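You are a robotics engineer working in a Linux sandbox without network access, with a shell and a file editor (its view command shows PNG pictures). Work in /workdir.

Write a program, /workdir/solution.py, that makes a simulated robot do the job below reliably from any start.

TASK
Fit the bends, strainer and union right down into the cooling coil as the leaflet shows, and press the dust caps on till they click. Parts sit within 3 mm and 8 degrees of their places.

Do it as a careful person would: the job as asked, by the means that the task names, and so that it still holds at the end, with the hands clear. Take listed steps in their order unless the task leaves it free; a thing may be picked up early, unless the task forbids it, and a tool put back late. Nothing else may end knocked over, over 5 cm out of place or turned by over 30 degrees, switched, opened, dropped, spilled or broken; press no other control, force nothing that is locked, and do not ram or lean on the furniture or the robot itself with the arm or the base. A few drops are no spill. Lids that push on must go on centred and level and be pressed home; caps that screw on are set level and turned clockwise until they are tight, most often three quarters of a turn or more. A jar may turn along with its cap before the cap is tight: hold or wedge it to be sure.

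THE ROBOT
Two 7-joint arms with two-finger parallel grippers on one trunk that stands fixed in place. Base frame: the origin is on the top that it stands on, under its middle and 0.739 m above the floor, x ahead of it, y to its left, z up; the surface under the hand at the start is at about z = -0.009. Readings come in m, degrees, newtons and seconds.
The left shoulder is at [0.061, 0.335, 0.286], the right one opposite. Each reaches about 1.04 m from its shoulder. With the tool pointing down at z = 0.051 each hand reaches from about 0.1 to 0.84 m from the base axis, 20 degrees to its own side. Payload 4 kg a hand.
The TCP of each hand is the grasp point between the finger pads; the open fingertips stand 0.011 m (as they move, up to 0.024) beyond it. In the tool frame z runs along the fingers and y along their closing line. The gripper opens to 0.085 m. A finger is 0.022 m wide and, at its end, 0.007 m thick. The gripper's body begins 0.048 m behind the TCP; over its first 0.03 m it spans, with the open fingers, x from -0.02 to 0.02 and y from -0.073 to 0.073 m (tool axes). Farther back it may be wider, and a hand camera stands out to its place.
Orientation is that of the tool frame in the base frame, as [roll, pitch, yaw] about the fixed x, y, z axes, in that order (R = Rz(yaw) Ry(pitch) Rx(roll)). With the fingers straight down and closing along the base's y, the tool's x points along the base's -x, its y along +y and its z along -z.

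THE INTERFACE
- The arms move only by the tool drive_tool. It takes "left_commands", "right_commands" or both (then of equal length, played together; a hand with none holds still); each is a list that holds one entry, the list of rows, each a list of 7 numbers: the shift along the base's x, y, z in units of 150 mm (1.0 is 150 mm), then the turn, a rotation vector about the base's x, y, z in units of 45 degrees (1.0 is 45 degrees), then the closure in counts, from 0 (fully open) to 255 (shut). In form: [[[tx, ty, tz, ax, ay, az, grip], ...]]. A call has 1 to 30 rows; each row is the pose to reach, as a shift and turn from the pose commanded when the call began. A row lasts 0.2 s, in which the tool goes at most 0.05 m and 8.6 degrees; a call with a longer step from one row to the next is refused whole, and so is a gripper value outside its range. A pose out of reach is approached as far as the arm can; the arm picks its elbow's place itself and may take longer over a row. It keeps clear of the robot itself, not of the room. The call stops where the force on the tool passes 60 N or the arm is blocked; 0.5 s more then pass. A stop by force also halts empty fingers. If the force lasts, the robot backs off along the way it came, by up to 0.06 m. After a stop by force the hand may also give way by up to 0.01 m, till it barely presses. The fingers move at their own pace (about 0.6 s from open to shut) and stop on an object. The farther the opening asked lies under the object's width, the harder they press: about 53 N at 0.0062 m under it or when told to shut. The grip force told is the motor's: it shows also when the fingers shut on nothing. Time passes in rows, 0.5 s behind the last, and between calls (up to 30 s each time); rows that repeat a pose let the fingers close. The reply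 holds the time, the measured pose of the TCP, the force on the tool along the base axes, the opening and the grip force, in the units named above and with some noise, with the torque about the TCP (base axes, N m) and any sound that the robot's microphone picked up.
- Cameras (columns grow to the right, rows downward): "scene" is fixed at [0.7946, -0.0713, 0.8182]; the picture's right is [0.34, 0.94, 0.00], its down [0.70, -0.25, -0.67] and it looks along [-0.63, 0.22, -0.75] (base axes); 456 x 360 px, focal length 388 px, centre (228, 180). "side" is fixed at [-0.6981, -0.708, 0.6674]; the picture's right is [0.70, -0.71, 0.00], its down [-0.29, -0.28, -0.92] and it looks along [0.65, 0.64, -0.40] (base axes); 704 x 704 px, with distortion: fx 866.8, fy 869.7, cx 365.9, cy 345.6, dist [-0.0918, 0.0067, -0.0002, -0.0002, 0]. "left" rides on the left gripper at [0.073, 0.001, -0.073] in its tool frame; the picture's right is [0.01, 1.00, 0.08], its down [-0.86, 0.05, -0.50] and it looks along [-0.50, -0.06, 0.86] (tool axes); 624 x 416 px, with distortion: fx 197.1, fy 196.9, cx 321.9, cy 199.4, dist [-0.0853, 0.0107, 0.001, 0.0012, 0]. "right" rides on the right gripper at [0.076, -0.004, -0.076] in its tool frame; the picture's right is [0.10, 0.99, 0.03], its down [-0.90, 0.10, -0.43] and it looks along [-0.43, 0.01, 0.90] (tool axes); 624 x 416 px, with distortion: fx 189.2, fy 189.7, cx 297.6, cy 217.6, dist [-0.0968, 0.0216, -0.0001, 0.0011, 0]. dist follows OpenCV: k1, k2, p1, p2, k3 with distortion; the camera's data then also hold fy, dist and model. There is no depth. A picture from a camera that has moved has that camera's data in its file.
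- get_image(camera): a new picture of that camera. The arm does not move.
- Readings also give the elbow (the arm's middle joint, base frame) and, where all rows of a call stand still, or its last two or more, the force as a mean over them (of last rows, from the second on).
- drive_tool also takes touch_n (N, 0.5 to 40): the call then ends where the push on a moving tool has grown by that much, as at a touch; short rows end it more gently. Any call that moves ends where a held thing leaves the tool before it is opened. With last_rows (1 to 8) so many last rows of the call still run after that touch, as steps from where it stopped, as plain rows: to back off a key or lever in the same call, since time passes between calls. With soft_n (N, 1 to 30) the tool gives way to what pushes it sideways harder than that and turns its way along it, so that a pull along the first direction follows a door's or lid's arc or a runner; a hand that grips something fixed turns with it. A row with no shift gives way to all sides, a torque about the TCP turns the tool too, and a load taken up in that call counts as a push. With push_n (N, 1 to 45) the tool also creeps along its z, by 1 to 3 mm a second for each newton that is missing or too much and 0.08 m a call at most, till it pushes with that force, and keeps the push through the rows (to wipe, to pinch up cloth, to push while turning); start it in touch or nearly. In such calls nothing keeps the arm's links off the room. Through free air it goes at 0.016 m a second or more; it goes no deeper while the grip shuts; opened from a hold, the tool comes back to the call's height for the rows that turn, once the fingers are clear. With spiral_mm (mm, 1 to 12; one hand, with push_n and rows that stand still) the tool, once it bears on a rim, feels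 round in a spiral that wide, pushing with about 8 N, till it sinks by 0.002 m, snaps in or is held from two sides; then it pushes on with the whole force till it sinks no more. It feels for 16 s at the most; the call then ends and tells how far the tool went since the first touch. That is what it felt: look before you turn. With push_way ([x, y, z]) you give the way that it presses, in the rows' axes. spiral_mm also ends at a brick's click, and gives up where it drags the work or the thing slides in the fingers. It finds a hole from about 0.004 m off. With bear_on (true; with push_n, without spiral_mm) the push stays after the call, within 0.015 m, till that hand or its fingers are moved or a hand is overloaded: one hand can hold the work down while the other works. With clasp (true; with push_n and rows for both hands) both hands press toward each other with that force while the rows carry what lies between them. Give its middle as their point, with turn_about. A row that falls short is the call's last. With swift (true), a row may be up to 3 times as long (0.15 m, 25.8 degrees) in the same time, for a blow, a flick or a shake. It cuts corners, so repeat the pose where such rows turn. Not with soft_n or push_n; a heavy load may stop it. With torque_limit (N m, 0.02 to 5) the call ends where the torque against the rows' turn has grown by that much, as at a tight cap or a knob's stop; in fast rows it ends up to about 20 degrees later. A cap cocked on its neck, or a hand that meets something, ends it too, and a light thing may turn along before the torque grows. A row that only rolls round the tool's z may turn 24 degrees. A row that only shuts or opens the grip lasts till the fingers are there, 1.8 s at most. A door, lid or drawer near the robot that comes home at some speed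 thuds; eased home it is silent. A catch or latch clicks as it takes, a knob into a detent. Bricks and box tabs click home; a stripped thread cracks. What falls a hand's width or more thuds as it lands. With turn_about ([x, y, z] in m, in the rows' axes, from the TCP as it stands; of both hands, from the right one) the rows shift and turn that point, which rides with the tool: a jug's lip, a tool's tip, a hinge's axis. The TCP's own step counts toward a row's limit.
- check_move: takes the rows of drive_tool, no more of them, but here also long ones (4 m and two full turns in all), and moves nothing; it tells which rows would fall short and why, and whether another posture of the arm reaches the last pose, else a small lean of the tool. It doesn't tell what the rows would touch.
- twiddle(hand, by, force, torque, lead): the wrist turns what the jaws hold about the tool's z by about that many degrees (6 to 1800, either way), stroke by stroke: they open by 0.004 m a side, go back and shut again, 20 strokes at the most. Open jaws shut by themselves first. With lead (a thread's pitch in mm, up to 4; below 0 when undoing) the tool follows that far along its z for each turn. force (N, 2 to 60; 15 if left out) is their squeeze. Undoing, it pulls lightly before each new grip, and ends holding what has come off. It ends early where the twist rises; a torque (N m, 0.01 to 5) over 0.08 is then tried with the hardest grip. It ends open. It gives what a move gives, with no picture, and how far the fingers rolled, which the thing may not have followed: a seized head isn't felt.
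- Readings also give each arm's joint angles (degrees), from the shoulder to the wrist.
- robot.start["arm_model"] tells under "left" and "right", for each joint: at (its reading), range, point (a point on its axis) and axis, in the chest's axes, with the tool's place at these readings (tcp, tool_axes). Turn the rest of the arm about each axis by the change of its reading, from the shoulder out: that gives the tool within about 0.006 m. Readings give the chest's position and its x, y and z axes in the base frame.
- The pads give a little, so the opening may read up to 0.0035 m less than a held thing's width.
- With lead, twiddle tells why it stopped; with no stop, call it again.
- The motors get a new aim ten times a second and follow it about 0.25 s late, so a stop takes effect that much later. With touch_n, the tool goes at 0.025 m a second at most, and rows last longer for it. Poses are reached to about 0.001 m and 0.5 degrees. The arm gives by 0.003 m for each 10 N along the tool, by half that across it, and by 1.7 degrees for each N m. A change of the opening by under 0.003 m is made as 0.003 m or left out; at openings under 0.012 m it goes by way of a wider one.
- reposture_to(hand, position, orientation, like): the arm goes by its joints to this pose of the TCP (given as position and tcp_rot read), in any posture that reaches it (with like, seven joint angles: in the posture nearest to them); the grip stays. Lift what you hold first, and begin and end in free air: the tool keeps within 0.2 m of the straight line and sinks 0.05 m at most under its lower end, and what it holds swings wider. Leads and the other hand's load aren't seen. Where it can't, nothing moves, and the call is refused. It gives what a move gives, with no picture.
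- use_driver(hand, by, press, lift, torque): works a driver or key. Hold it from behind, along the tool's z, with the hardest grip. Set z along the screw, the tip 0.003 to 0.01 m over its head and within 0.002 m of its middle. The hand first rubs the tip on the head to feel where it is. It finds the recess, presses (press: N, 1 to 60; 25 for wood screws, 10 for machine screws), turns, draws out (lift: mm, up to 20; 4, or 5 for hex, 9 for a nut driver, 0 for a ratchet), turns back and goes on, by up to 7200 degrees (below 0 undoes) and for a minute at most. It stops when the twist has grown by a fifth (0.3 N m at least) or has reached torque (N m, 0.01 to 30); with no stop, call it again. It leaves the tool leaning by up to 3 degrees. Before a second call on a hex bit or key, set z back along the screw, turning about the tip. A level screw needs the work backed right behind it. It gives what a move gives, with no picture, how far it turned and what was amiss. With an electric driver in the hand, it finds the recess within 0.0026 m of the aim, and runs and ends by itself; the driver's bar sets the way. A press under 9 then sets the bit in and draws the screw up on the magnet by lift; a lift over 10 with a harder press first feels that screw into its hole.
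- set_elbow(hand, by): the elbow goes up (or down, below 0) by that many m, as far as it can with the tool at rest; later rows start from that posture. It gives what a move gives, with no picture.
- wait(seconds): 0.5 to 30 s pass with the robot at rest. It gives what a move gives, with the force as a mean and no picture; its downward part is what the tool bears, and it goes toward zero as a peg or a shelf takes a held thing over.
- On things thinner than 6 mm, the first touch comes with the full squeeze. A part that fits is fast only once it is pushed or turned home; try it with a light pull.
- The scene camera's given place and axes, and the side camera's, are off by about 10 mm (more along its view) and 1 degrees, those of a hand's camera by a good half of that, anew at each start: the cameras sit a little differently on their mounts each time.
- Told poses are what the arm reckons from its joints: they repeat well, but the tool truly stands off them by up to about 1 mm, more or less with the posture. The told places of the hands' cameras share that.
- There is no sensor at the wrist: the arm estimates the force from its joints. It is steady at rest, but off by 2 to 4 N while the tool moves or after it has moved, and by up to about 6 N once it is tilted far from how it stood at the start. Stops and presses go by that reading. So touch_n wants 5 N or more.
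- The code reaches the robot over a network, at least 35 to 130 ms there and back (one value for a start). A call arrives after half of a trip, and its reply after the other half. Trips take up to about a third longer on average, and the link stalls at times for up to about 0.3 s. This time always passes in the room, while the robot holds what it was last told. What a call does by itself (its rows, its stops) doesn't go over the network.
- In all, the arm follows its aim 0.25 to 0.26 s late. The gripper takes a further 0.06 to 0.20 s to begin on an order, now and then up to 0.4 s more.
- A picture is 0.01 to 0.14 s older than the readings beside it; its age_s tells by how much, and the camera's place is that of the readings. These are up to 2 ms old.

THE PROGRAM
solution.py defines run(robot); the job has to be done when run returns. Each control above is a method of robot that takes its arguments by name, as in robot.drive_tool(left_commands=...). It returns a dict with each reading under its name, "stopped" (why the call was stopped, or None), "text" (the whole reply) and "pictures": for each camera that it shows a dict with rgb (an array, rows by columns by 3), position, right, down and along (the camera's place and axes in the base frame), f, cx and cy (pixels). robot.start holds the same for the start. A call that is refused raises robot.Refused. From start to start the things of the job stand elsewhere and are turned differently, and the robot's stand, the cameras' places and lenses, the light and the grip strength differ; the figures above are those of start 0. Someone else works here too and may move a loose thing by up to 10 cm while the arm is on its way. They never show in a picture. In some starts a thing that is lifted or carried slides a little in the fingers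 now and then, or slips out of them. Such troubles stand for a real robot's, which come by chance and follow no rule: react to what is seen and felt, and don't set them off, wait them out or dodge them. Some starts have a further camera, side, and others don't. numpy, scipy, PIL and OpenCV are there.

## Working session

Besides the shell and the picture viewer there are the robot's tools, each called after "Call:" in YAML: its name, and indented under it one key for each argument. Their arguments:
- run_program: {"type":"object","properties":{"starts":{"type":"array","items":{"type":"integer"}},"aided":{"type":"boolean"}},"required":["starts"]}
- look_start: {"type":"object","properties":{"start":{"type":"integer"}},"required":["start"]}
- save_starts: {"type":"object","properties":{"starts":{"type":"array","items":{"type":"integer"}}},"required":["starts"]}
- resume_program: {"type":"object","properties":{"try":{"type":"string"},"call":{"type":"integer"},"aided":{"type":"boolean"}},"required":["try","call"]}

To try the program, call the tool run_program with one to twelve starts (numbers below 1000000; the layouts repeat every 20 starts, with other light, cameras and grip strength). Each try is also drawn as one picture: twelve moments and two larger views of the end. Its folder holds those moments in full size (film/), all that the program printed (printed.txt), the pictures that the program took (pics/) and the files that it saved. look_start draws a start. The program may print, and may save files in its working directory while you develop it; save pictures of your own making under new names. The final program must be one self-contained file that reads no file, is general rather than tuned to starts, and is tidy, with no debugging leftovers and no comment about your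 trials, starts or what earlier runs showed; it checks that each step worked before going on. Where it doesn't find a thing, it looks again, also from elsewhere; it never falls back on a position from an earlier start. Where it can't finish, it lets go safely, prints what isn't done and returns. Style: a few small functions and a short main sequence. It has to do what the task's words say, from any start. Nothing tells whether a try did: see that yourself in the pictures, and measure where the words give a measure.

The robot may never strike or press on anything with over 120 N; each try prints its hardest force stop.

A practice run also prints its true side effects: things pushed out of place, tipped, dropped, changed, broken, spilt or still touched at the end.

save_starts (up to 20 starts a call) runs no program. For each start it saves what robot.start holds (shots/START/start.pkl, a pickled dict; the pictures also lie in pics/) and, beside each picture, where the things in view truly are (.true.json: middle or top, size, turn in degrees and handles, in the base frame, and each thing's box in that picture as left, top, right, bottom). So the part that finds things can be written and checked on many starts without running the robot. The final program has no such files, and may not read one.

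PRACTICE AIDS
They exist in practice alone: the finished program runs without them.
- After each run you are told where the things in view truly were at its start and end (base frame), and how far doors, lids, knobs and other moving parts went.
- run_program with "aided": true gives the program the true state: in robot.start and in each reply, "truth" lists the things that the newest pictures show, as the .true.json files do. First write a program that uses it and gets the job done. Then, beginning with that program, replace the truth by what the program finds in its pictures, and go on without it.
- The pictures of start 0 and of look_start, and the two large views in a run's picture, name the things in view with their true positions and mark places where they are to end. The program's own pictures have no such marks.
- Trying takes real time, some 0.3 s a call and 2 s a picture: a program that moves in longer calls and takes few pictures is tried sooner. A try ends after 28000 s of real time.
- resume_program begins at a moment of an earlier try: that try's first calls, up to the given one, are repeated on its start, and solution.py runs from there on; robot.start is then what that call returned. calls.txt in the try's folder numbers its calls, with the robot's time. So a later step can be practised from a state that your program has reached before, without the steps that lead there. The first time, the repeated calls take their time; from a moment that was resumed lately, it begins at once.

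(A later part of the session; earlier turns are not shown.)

Call:
run_program:
  starts: [401,402,405,406,408,410,416,417,418,436]

```text
start 401: the program ran to its end; ended at 1856 s after 761 calls; force stops 0; side effects: none; picture: runs/027_start401/film.png
truly, at the start (base frame, m): copper return bend middle [0.149, 0.215, 0.002], turned 99.0 degrees; copper return bend middle [0.234, 0.191, 0.026], turned 89.0 degrees; copper return bend middle [0.282, 0.26, 0.026], turned 89.0 degrees; copper return bend middle [0.281, 0.19, 0.026], turned 89.0 degrees; copper return bend middle [0.329, 0.26, 0.026], turned 86.0 degrees; copper return bend middle [0.328, 0.19, 0.026], turned 89.0 degrees; copper return bend middle [0.397, 0.326, 0.002], turned -116.0 degrees; copper inlet strainer middle [0.303, -0.212, 0.036], turned -67.0 degrees; brass outlet union middle [0.315, -0.342, 0.02], turned 38.0 degrees; red dust cap middle [0.233, -0.213, 0.015], turned 132.0 degrees; blue dust cap middle [0.2, -0.245, 0.015], turned -96.0 degrees; blue shirt middle [0.315, 0.471, 0.044], its own corners (two of the hem, then the upper outer ends) [[0.322, 0.377, 0.004], [0.296, 0.482, 0.002], [0.443, 0.388, 0.012], [0.254, 0.402, 0.001]], the middle of its top edge [0.349, 0.581, 0.005], 12% lying open; washing basket middle [0.338, 0.479, 0.04], turned -1.0 degrees; small cooling coil middle [0.287, -0.011, 0.054], turned -91.0 degrees; coil leaflet middle [0.571, -0.047, 0.129], turned -90.0 degrees; coil job board middle [0.315, -0.011, 0.008], turned -91.0 degrees
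truly, at the end (base frame, m): copper return bend middle [0.275, -0.003, 0.11], turned 89.0 degrees; copper return bend middle [0.301, 0.041, 0.11], turned 89.0 degrees; copper return bend middle [0.3, -0.018, 0.11], turned 89.0 degrees; copper return bend middle [0.299, -0.078, 0.11], turned 89.0 degrees; copper return bend middle [0.286, -0.115, 0.11], turned -31.0 degrees; copper return bend middle [0.276, 0.056, 0.11], turned 89.0 degrees; copper return bend middle [0.274, -0.063, 0.11], turned 89.0 degrees; copper inlet strainer middle [0.276, 0.101, 0.12], turned 17.0 degrees; brass outlet union middle [0.302, 0.086, 0.116], turned -43.0 degrees; red dust cap middle [0.276, 0.101, 0.146], turned 104.0 degrees; blue dust cap middle [0.302, 0.086, 0.138], turned -110.0 degrees; blue shirt middle [0.315, 0.471, 0.044], its own corners (two of the hem, then the upper outer ends) [[0.322, 0.377, 0.004], [0.296, 0.482, 0.002], [0.443, 0.388, 0.012], [0.254, 0.402, 0.001]], the middle of its top edge [0.349, 0.581, 0.005], 12% lying open; washing basket middle [0.338, 0.479, 0.04], turned -1.0 degrees
front bend 3: the part slipped out of the fingers; looking again
union: the part slipped out of the fingers; looking again
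All parts are fitted.

start 402: the program ran to its end; ended at 1775 s after 739 calls; force stops 0; side effects: none; picture: runs/027_start402/film.png
truly, at the start (base frame, m): copper return bend middle [0.163, 0.248, 0.02], turned -73.0 degrees; copper return bend middle [0.167, 0.112, 0.02], turned -86.0 degrees; copper return bend middle [0.246, 0.27, 0.02], turned 90.0 degrees; copper return bend middle [0.245, 0.201, 0.02], turned -91.0 degrees; copper return bend middle [0.292, 0.27, 0.02], turned 89.0 degrees; copper return bend middle [0.291, 0.2, 0.02], turned 89.0 degrees; copper return bend middle [0.347, 0.297, 0.02], turned 58.0 degrees; copper inlet strainer middle [0.317, -0.275, 0.029], turned -179.0 degrees; brass outlet union middle [0.267, -0.201, 0.025], turned -170.0 degrees; red dust cap middle [0.156, -0.173, 0.009], turned -167.0 degrees; blue dust cap middle [0.196, -0.315, 0.009], turned -116.0 degrees; small cooling coil middle [0.251, 0.0, 0.048], turned -91.0 degrees; coil leaflet middle [0.547, -0.097, 0.123], turned -91.0 degrees; coil job board middle [0.279, 0.0, 0.002], turned -91.0 degrees; blue shirt middle [0.278, 0.481, 0.038], its own corners (two of the hem, then the upper outer ends) [[0.285, 0.387, -0.002], [0.26, 0.492, -0.004], [0.406, 0.399, 0.006], [0.218, 0.413, -0.004]], the middle of its top edge [0.312, 0.591, -0.001], 12% lying open; washing basket middle [0.301, 0.489, 0.036], turned -1.0 degrees
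truly, at the end (base frame, m): copper return bend middle [0.265, 0.052, 0.104], turned -92.0 degrees; copper return bend middle [0.239, 0.067, 0.104], turned -91.0 degrees; copper return bend middle [0.262, -0.067, 0.104], turned 89.0 degrees; copper return bend middle [0.238, 0.007, 0.104], turned -92.0 degrees; copper return bend middle [0.237, -0.052, 0.104], turned -92.0 degrees; copper return bend middle [0.249, -0.103, 0.104], turned 149.0 degrees; copper return bend middle [0.264, -0.008, 0.104], turned 89.0 degrees; copper inlet strainer middle [0.24, 0.111, 0.113], turned -179.0 degrees; brass outlet union middle [0.266, 0.096, 0.109], turned 165.0 degrees; red dust cap middle [0.24, 0.111, 0.14], turned -105.0 degrees; blue dust cap middle [0.266, 0.096, 0.131], turned -45.0 degrees; blue shirt middle [0.278, 0.481, 0.038], its own corners (two of the hem, then the upper outer ends) [[0.285, 0.387, -0.002], [0.26, 0.492, -0.004], [0.406, 0.399, 0.006], [0.218, 0.413, -0.004]], the middle of its top edge [0.312, 0.591, -0.001], 12% lying open; washing basket middle [0.301, 0.489, 0.036], turned -1.0 degrees
back bend 2: the part slipped out of the fingers; looking again
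cross bend: the part slipped out of the fingers; looking again
All parts are fitted.

start 405: the program ran to its end; ended at 1061 s after 411 calls; force stops 0; side effects: none; picture: runs/027_start405/film.png
truly, at the start (base frame, m): copper return bend middle [0.218, 0.282, 0.024], turned 93.0 degrees; copper return bend middle [0.222, 0.211, 0.024], turned -85.0 degrees; copper return bend middle [0.265, 0.284, 0.024], turned 93.0 degrees; copper return bend middle [0.269, 0.213, 0.024], turned -85.0 degrees; copper return bend middle [0.312, 0.287, 0.024], turned 93.0 degrees; copper return bend middle [0.316, 0.216, 0.024], turned 93.0 degrees; copper return bend middle [0.408, 0.299, 0.024], turned 26.0 degrees; copper inlet strainer middle [0.369, -0.168, 0.033], turned -93.0 degrees; brass outlet union middle [0.376, -0.334, 0.018], turned -75.0 degrees; red dust cap middle [0.201, -0.21, 0.012], turned 45.0 degrees; blue dust cap middle [0.267, -0.299, 0.012], turned 160.0 degrees; small cooling coil middle [0.29, 0.011, 0.052], turned -87.0 degrees; blue shirt middle [0.283, 0.493, 0.041], its own corners (two of the hem, then the upper outer ends) [[0.297, 0.399, 0.001], [0.264, 0.502, -0.001], [0.417, 0.42, 0.009], [0.228, 0.42, -0.001]], the middle of its top edge [0.309, 0.605, 0.002], 12% lying open; coil leaflet middle [0.58, 0.099, 0.126], turned -87.0 degrees; washing basket middle [0.306, 0.502, 0.038], turned 3.0 degrees; coil job board middle [0.318, 0.012, 0.006], turned -87.0 degrees
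truly, at the end (base frame, m): copper return bend middle [0.276, 0.017, 0.109], turned 93.0 degrees; copper return bend middle [0.3, 0.064, 0.109], turned -87.0 degrees; copper return bend middle [0.273, 0.078, 0.109], turned 93.0 degrees; copper return bend middle [0.304, 0.004, 0.109], turned -87.0 degrees; copper return bend middle [0.296, -0.094, 0.109], turned -27.0 degrees; copper return bend middle [0.307, -0.056, 0.109], turned 93.0 degrees; copper return bend middle [0.28, -0.043, 0.109], turned -87.0 degrees; copper inlet strainer middle [0.271, 0.122, 0.119], turned -80.0 degrees; brass outlet union middle [0.297, 0.109, 0.114], turned -31.0 degrees; red dust cap middle [0.271, 0.122, 0.146], turned 117.0 degrees; blue dust cap middle [0.297, 0.109, 0.137], turned -101.0 degrees; blue shirt middle [0.283, 0.493, 0.041], its own corners (two of the hem, then the upper outer ends) [[0.297, 0.399, 0.001], [0.264, 0.502, -0.001], [0.417, 0.42, 0.009], [0.228, 0.42, -0.001]], the middle of its top edge [0.309, 0.605, 0.002], 12% lying open; washing basket middle [0.306, 0.502, 0.038], turned 3.0 degrees
All parts are fitted.

start 406: the program ran to its end; ended at 1178 s after 468 calls; force stops 0; side effects: none; picture: runs/027_start406/film.png
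truly, at the start (base frame, m): copper return bend middle [0.175, 0.292, 0.026], turned -68.0 degrees; copper return bend middle [0.139, 0.155, 0.002], turned -180.0 degrees; copper return bend middle [0.25, 0.32, 0.026], turned 95.0 degrees; copper return bend middle [0.256, 0.25, 0.026], turned 95.0 degrees; copper return bend middle [0.296, 0.324, 0.026], turned 92.0 degrees; copper return bend middle [0.302, 0.254, 0.026], turned 95.0 degrees; copper return bend middle [0.343, 0.328, 0.026], turned 95.0 degrees; copper inlet strainer middle [0.317, -0.149, 0.035], turned 114.0 degrees; brass outlet union middle [0.361, -0.246, 0.031], turned -32.0 degrees; red dust cap middle [0.16, -0.132, 0.003], turned -89.0 degrees; blue dust cap middle [0.179, -0.179, 0.003], turned -130.0 degrees; small cooling coil middle [0.282, 0.05, 0.054], turned -85.0 degrees; coil leaflet middle [0.576, 0.062, 0.129], turned -83.0 degrees; coil job board middle [0.31, 0.053, 0.008], turned -85.0 degrees; blue shirt middle [0.262, 0.532, 0.044], its own corners (two of the hem, then the upper outer ends) [[0.278, 0.439, 0.003], [0.242, 0.541, 0.001], [0.397, 0.463, 0.012], [0.208, 0.458, 0.001]], the middle of its top edge [0.285, 0.645, 0.005], 12% lying open; washing basket middle [0.284, 0.542, 0.039], turned 5.0 degrees
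truly, at the end (base frame, m): copper return bend middle [0.268, 0.057, 0.11], turned -85.0 degrees; copper return bend middle [0.273, -0.003, 0.11], turned -85.0 degrees; copper return bend middle [0.264, 0.116, 0.11], turned 94.0 degrees; copper return bend middle [0.295, 0.044, 0.11], turned 95.0 degrees; copper return bend middle [0.291, -0.053, 0.11], turned 155.0 degrees; copper return bend middle [0.291, 0.103, 0.11], turned 95.0 degrees; copper return bend middle [0.3, -0.015, 0.11], turned 95.0 degrees; copper inlet strainer middle [0.26, 0.16, 0.12], turned 152.0 degrees; brass outlet union middle [0.287, 0.148, 0.115], turned 63.0 degrees; red dust cap middle [0.26, 0.16, 0.146], turned 59.0 degrees; blue dust cap middle [0.287, 0.148, 0.138], turned -9.0 degrees; blue shirt middle [0.262, 0.532, 0.044], its own corners (two of the hem, then the upper outer ends) [[0.278, 0.439, 0.003], [0.242, 0.541, 0.001], [0.397, 0.463, 0.012], [0.208, 0.458, 0.001]], the middle of its top edge [0.285, 0.645, 0.005], 12% lying open; washing basket middle [0.284, 0.542, 0.039], turned 5.0 degrees
All parts are fitted.

start 408: the program ran to its end; ended at 1034 s after 411 calls; force stops 0; side effects: none; picture: runs/027_start408/film.png
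truly, at the start (base frame, m): copper return bend middle [0.194, 0.234, 0.022], turned 94.0 degrees; copper return bend middle [0.146, 0.184, 0.022], turned 107.0 degrees; copper return bend middle [0.24, 0.237, 0.022], turned 94.0 degrees; copper return bend middle [0.245, 0.167, 0.022], turned 94.0 degrees; copper return bend middle [0.286, 0.24, 0.022], turned 94.0 degrees; copper return bend middle [0.291, 0.17, 0.022], turned 94.0 degrees; copper return bend middle [0.333, 0.243, 0.022], turned 94.0 degrees; copper inlet strainer middle [0.299, -0.229, 0.031], turned 67.0 degrees; brass outlet union middle [0.319, -0.376, 0.016], turned -130.0 degrees; red dust cap middle [0.184, -0.265, 0.01], turned -7.0 degrees; blue dust cap middle [0.225, -0.312, 0.01], turned 154.0 degrees; small cooling coil middle [0.267, -0.031, 0.049], turned -86.0 degrees; coil leaflet middle [0.572, -0.062, 0.125], turned -87.0 degrees; coil job board middle [0.295, -0.029, 0.004], turned -86.0 degrees
truly, at the end (base frame, m): copper return bend middle [0.258, -0.083, 0.105], turned 93.0 degrees; copper return bend middle [0.277, 0.021, 0.105], turned 94.0 degrees; copper return bend middle [0.254, -0.025, 0.105], turned 94.0 degrees; copper return bend middle [0.281, -0.038, 0.105], turned 94.0 degrees; copper return bend middle [0.25, 0.034, 0.105], turned 94.0 degrees; copper return bend middle [0.285, -0.097, 0.105], turned 94.0 degrees; copper return bend middle [0.275, -0.134, 0.105], turned -26.0 degrees; copper inlet strainer middle [0.247, 0.078, 0.114], turned 155.0 degrees; brass outlet union middle [0.274, 0.065, 0.11], turned -117.0 degrees; red dust cap middle [0.247, 0.078, 0.141], turned 40.0 degrees; blue dust cap middle [0.274, 0.065, 0.133], turned -115.0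 degrees; blue shirt middle [0.255, 0.451, 0.039], its own corners (two of the hem, then the upper outer ends) [[0.27, 0.358, -0.001], [0.236, 0.46, -0.003], [0.39, 0.379, 0.008], [0.2, 0.378, -0.003]], the middle of its top edge [0.28, 0.563, 0.001], 12% lying open; washing basket middle [0.277, 0.461, 0.034], turned 4.0 degrees
All parts are fitted.

start 410: the program ran to its end; ended at 1092 s after 432 calls; force stops 0; side effects: none; picture: runs/027_start410/film.png
truly, at the start (base frame, m): copper return bend middle [0.267, 0.23, 0.026], turned 91.0 degrees; copper return bend middle [0.268, 0.156, 0.026], turned 91.0 degrees; copper return bend middle [0.316, 0.231, 0.026], turned 91.0 degrees; copper return bend middle [0.317, 0.157, 0.026], turned 91.0 degrees; copper return bend middle [0.366, 0.231, 0.026], turned 91.0 degrees; copper return bend middle [0.367, 0.157, 0.026], turned 91.0 degrees; copper return bend middle [0.488, 0.24, 0.026], turned 21.0 degrees; copper inlet strainer middle [0.396, -0.341, 0.036], turned 56.0 degrees; brass outlet union middle [0.351, -0.268, 0.032], turned -70.0 degrees; red dust cap middle [0.188, -0.263, 0.003], turned 87.0 degrees; blue dust cap middle [0.315, -0.285, 0.014], turned -169.0 degrees; small cooling coil middle [0.329, -0.056, 0.056], turned -89.0 degrees; blue shirt middle [0.347, 0.426, 0.042], its own corners (two of the hem, then the upper outer ends) [[0.356, 0.332, 0.002], [0.327, 0.437, 0.0], [0.476, 0.347, 0.011], [0.288, 0.356, 0.0]], the middle of its top edge [0.378, 0.537, 0.003], 12% lying open; coil leaflet middle [0.625, 0.012, 0.127], turned -87.0 degrees; coil job board middle [0.359, -0.056, 0.008], turned -89.0 degrees; washing basket middle [0.369, 0.435,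 0.037], turned 1.0 degrees
truly, at the end (base frame, m): copper return bend middle [0.343, -0.064, 0.115], turned 90.0 degrees; copper return bend middle [0.342, -0.001, 0.115], turned 90.0 degrees; copper return bend middle [0.316, -0.111, 0.115], turned 90.0 degrees; copper return bend middle [0.343, -0.126, 0.115], turned 90.0 degrees; copper return bend middle [0.315, -0.048, 0.115], turned 90.0 degrees; copper return bend middle [0.315, 0.014, 0.115], turned 90.0 degrees; copper return bend middle [0.33, -0.165, 0.115], turned -30.0 degrees; copper inlet strainer middle [0.315, 0.062, 0.125], turned 113.0 degrees; brass outlet union middle [0.342, 0.046, 0.121], turned -34.0 degrees; red dust cap middle [0.315, 0.062, 0.153], turned -118.0 degrees; blue dust cap middle [0.342, 0.046, 0.144], turned -62.0 degrees; blue shirt middle [0.347, 0.426, 0.042], its own corners (two of the hem, then the upper outer ends) [[0.356, 0.332, 0.002], [0.327, 0.437, 0.0], [0.476, 0.347, 0.011], [0.288, 0.356, 0.0]], the middle of its top edge [0.378, 0.537, 0.003], 12% lying open; washing basket middle [0.369, 0.435, 0.037], turned 1.0 degrees
All parts are fitted.

start 416: the program ran to its end; ended at 1391 s after 582 calls; force stops 0; side effects: none; picture: runs/027_start416/film.png
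truly, at the start (base frame, m): copper return bend middle [0.278, 0.318, 0.03], turned 85.0 degrees; copper return bend middle [0.202, 0.207, 0.01], turned -42.0 degrees; copper return bend middle [0.327, 0.314, 0.03], turned 85.0 degrees; copper return bend middle [0.321, 0.239, 0.03], turned 85.0 degrees; copper return bend middle [0.377, 0.31, 0.03], turned -94.0 degrees; copper return bend middle [0.371, 0.235, 0.03], turned 84.0 degrees; copper return bend middle [0.492, 0.263, 0.03], turned 167.0 degrees; copper inlet strainer middle [0.316, -0.19, 0.04], turned 61.0 degrees; brass outlet union middle [0.335, -0.3, 0.035], turned -152.0 degrees; red dust cap middle [0.208, -0.15, 0.018], turned -71.0 degrees; blue dust cap middle [0.253, -0.24, 0.018], turned 170.0 degrees; small cooling coil middle [0.314, 0.025, 0.06], turned -95.0 degrees; blue shirt middle [0.375, 0.504, 0.045], its own corners (two of the hem, then the upper outer ends) [[0.376, 0.409, 0.005], [0.357, 0.516, 0.003], [0.497, 0.413, 0.014], [0.31, 0.44, 0.003]], the middle of its top edge [0.416, 0.611, 0.006], 12% lying open; coil job board middle [0.343, 0.023, 0.011], turned -95.0 degrees; washing basket middle [0.398, 0.51, 0.04], turned -5.0 degrees; coil leaflet middle [0.617, -0.002, 0.13], turned -93.0 degrees
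truly, at the end (base frame, m): copper return bend middle [0.301, 0.034, 0.119], turned 86.0 degrees; copper return bend middle [0.295, -0.029, 0.119], turned 85.0 degrees; copper return bend middle [0.305, -0.085, 0.119], turned -35.0 degrees; copper return bend middle [0.332, 0.079, 0.119], turned 85.0 degrees; copper return bend middle [0.306, 0.097, 0.119], turned -95.0 degrees; copper return bend middle [0.327, 0.016, 0.119], turned 85.0 degrees; copper return bend middle [0.322, -0.047, 0.119], turned 86.0 degrees; copper inlet strainer middle [0.31, 0.145, 0.129], turned 122.0 degrees; brass outlet union middle [0.336, 0.126, 0.125], turned -144.0 degrees; red dust cap middle [0.31, 0.145, 0.158], turned 4.0 degrees; blue dust cap middle [0.336, 0.126, 0.149], turned 160.0 degrees; blue shirt middle [0.375, 0.504, 0.045], its own corners (two of the hem, then the upper outer ends) [[0.376, 0.409, 0.005], [0.357, 0.516, 0.003], [0.497, 0.413, 0.014], [0.31, 0.44, 0.003]], the middle of its top edge [0.416, 0.611, 0.006], 12% lying open; washing basket middle [0.398, 0.51, 0.04], turned -5.0 degrees
All parts are fitted.

start 417: the program ran to its end; ended at 2456 s after 1068 calls; force stops 0; side effects: none; picture: runs/027_start417/film.png
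truly, at the start (base frame, m): copper return bend middle [0.142, 0.369, 0.003], turned -97.0 degrees; copper return bend middle [0.159, 0.202, 0.026], turned -91.0 degrees; copper return bend middle [0.265, 0.353, 0.026], turned -95.0 degrees; copper return bend middle [0.256, 0.284, 0.026], turned 83.0 degrees; copper return bend middle [0.311, 0.347, 0.026], turned 83.0 degrees; copper return bend middle [0.302, 0.278, 0.026], turned 83.0 degrees; copper return bend middle [0.357, 0.342, 0.026], turned 83.0 degrees; copper inlet strainer middle [0.237, -0.114, 0.036], turned 44.0 degrees; brass outlet union middle [0.264, -0.14, 0.031], turned 146.0 degrees; red dust cap middle [0.107, -0.037, 0.004], turned 33.0 degrees; blue dust cap middle [0.176, -0.154, 0.015], turned -98.0 degrees; blue shirt middle [0.319, 0.561, 0.044], its own corners (two of the hem, then the upper outer ends) [[0.316, 0.467, 0.004], [0.302, 0.574, 0.002], [0.438, 0.466, 0.013], [0.252, 0.5, 0.002]], the middle of its top edge [0.365, 0.667, 0.006], 12% lying open; coil leaflet middle [0.538, 0.026, 0.129], turned -95.0 degrees; washing basket middle [0.343, 0.567, 0.04], turned -7.0 degrees; small cooling coil middle [0.242, 0.086, 0.054], turned -97.0 degrees; coil job board middle [0.269, 0.082, 0.009], turned -97.0 degrees
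truly, at the end (base frame, m): copper return bend middle [0.226, 0.014, 0.109], turned -24.0 degrees; copper return bend middle [0.208, 0.063, 0.109], turned -84.0 degrees; copper return bend middle [0.234, 0.052, 0.109], turned -84.0 degrees; copper return bend middle [0.222, 0.168, 0.109], turned 96.0 degrees; copper return bend middle [0.195, 0.18, 0.109], turned 96.0 degrees; copper return bend middle [0.228, 0.11, 0.109], turned 96.0 degrees; copper return bend middle [0.201, 0.122, 0.109], turned 96.0 degrees; copper inlet strainer middle [0.191, 0.224, 0.119], turned 95.0 degrees; brass outlet union middle [0.217, 0.212, 0.115], turned 79.0 degrees; red dust cap middle [0.191, 0.224, 0.145], turned -51.0 degrees; blue dust cap middle [0.217, 0.212, 0.137], turned -104.0 degrees; blue shirt middle [0.319, 0.561, 0.044], its own corners (two of the hem, then the upper outer ends) [[0.316, 0.467, 0.004], [0.302, 0.574, 0.002], [0.438, 0.466, 0.013], [0.252, 0.5, 0.002]], the middle of its top edge [0.365, 0.667, 0.006], 12% lying open; washing basket middle [0.343, 0.567, 0.04], turned -7.0 degrees
front bend 3: the fingers met something beside the bend; looking again
front bend 3: the bend does not go home; looking again
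red cap: no red cap is to be seen; looking again
All parts are fitted.

start 418: the program ran to its end; ended at 1049 s after 409 calls; force stops 0; side effects: none; picture: runs/027_start418/film.png
truly, at the start (base frame, m): copper return bend middle [0.247, 0.263, 0.027], turned 90.0 degrees; copper return bend middle [0.183, 0.199, 0.016], turned -84.0 degrees; copper return bend middle [0.295, 0.264, 0.027], turned 90.0 degrees; copper return bend middle [0.296, 0.191, 0.027], turned 93.0 degrees; copper return bend middle [0.343, 0.264, 0.027], turned 90.0 degrees; copper return bend middle [0.344, 0.192, 0.027], turned 90.0 degrees; copper return bend middle [0.392, 0.264, 0.027], turned 90.0 degrees; copper inlet strainer middle [0.328, -0.223, 0.037], turned 51.0 degrees; brass outlet union middle [0.264, -0.325, 0.033], turned -43.0 degrees; red dust cap middle [0.216, -0.14, 0.016], turned 135.0 degrees; blue dust cap middle [0.178, -0.24, 0.004], turned -60.0 degrees; small cooling coil middle [0.307, -0.016, 0.057], turned -90.0 degrees; coil leaflet middle [0.594, -0.054, 0.129], turned -89.0 degrees; coil job board middle [0.336, -0.016, 0.009], turned -90.0 degrees; blue shirt middle [0.324, 0.466, 0.044], its own corners (two of the hem, then the upper outer ends) [[0.333, 0.372, 0.004], [0.305, 0.476, 0.002], [0.454, 0.386, 0.013], [0.265, 0.396, 0.002]], the middle of its top edge [0.356, 0.577, 0.006], 12% lying open; washing basket middle [0.347, 0.474, 0.04], turned 0.0 degrees
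truly, at the end (base frame, m): copper return bend middle [0.294, -0.009, 0.114], turned 90.0 degrees; copper return bend middle [0.295, -0.07, 0.114], turned -90.0 degrees; copper return bend middle [0.294, 0.053, 0.114], turned 90.0 degrees; copper return bend middle [0.321, -0.024, 0.114], turned 90.0 degrees; copper return bend middle [0.308, -0.123, 0.114], turned 150.0 degrees; copper return bend middle [0.32, 0.038, 0.114], turned 90.0 degrees; copper return bend middle [0.321, -0.085, 0.114], turned 90.0 degrees; copper inlet strainer middle [0.293, 0.099, 0.124], turned 126.0 degrees; brass outlet union middle [0.32, 0.084, 0.12], turned 71.0 degrees; red dust cap middle [0.293, 0.099, 0.152], turned 134.0 degrees; blue dust cap middle [0.32, 0.084, 0.143], turned -100.0 degrees; blue shirt middle [0.324, 0.466, 0.044], its own corners (two of the hem, then the upper outer ends) [[0.333, 0.372, 0.004], [0.305, 0.476, 0.002], [0.454, 0.386, 0.013], [0.265, 0.396, 0.002]], the middle of its top edge [0.356, 0.577, 0.006], 12% lying open; washing basket middle [0.347, 0.474, 0.04], turned 0.0 degrees
All parts are fitted.

start 436: the program ran to its end; ended at 1141 s after 468 calls; force stops 0; side effects: none; picture: runs/027_start436/film.png
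truly, at the start (base frame, m): copper return bend middle [0.278, 0.318, 0.03], turned 85.0 degrees; copper return bend middle [0.18, 0.205, 0.004], turned -42.0 degrees; copper return bend middle [0.327, 0.314, 0.03], turned 85.0 degrees; copper return bend middle [0.321, 0.239, 0.03], turned 85.0 degrees; copper return bend middle [0.377, 0.31, 0.03], turned -94.0 degrees; copper return bend middle [0.371, 0.235, 0.03], turned 84.0 degrees; copper return bend middle [0.492, 0.263, 0.03], turned 167.0 degrees; copper inlet strainer middle [0.316, -0.19, 0.04], turned 61.0 degrees; brass outlet union middle [0.335, -0.3, 0.035], turned -152.0 degrees; red dust cap middle [0.208, -0.15, 0.018], turned -71.0 degrees; blue dust cap middle [0.253, -0.241, 0.018], turned 170.0 degrees; small cooling coil middle [0.314, 0.025, 0.06], turned -95.0 degrees; coil job board middle [0.343, 0.023, 0.011], turned -95.0 degrees; blue shirt middle [0.375, 0.503, 0.045], its own corners (two of the hem, then the upper outer ends) [[0.376, 0.409, 0.005], [0.357, 0.516, 0.003], [0.497, 0.413, 0.014], [0.31, 0.44, 0.003]], the middle of its top edge [0.416, 0.611, 0.006], 12% lying open; coil leaflet middle [0.617, -0.002, 0.13], turned -93.0 degrees; washing basket middle [0.398, 0.51, 0.04], turned -5.0 degrees
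truly, at the end (base frame, m): copper return bend middle [0.322, -0.047, 0.119], turned 85.0 degrees; copper return bend middle [0.295, -0.029, 0.119], turned -95.0 degrees; copper return bend middle [0.304, -0.085, 0.119], turned 145.0 degrees; copper return bend middle [0.332, 0.079, 0.119], turned 85.0 degrees; copper return bend middle [0.306, 0.097, 0.119], turned -95.0 degrees; copper return bend middle [0.326, 0.016, 0.119], turned 85.0 degrees; copper return bend middle [0.3, 0.034, 0.119], turned 85.0 degrees; copper inlet strainer middle [0.31, 0.144, 0.129], turned 62.0 degrees; brass outlet union middle [0.336, 0.126, 0.125], turned -21.0 degrees; red dust cap middle [0.31, 0.144, 0.158], turned -71.0 degrees; blue dust cap middle [0.336, 0.126, 0.149], turned 164.0 degrees; blue shirt middle [0.375, 0.503, 0.045], its own corners (two of the hem, then the upper outer ends) [[0.376, 0.409, 0.005], [0.357, 0.516, 0.003], [0.497, 0.413, 0.014], [0.31, 0.44, 0.003]], the middle of its top edge [0.416, 0.611, 0.006], 12% lying open; washing basket middle [0.398, 0.51, 0.04], turned -5.0 degrees
All parts are fitted.
```

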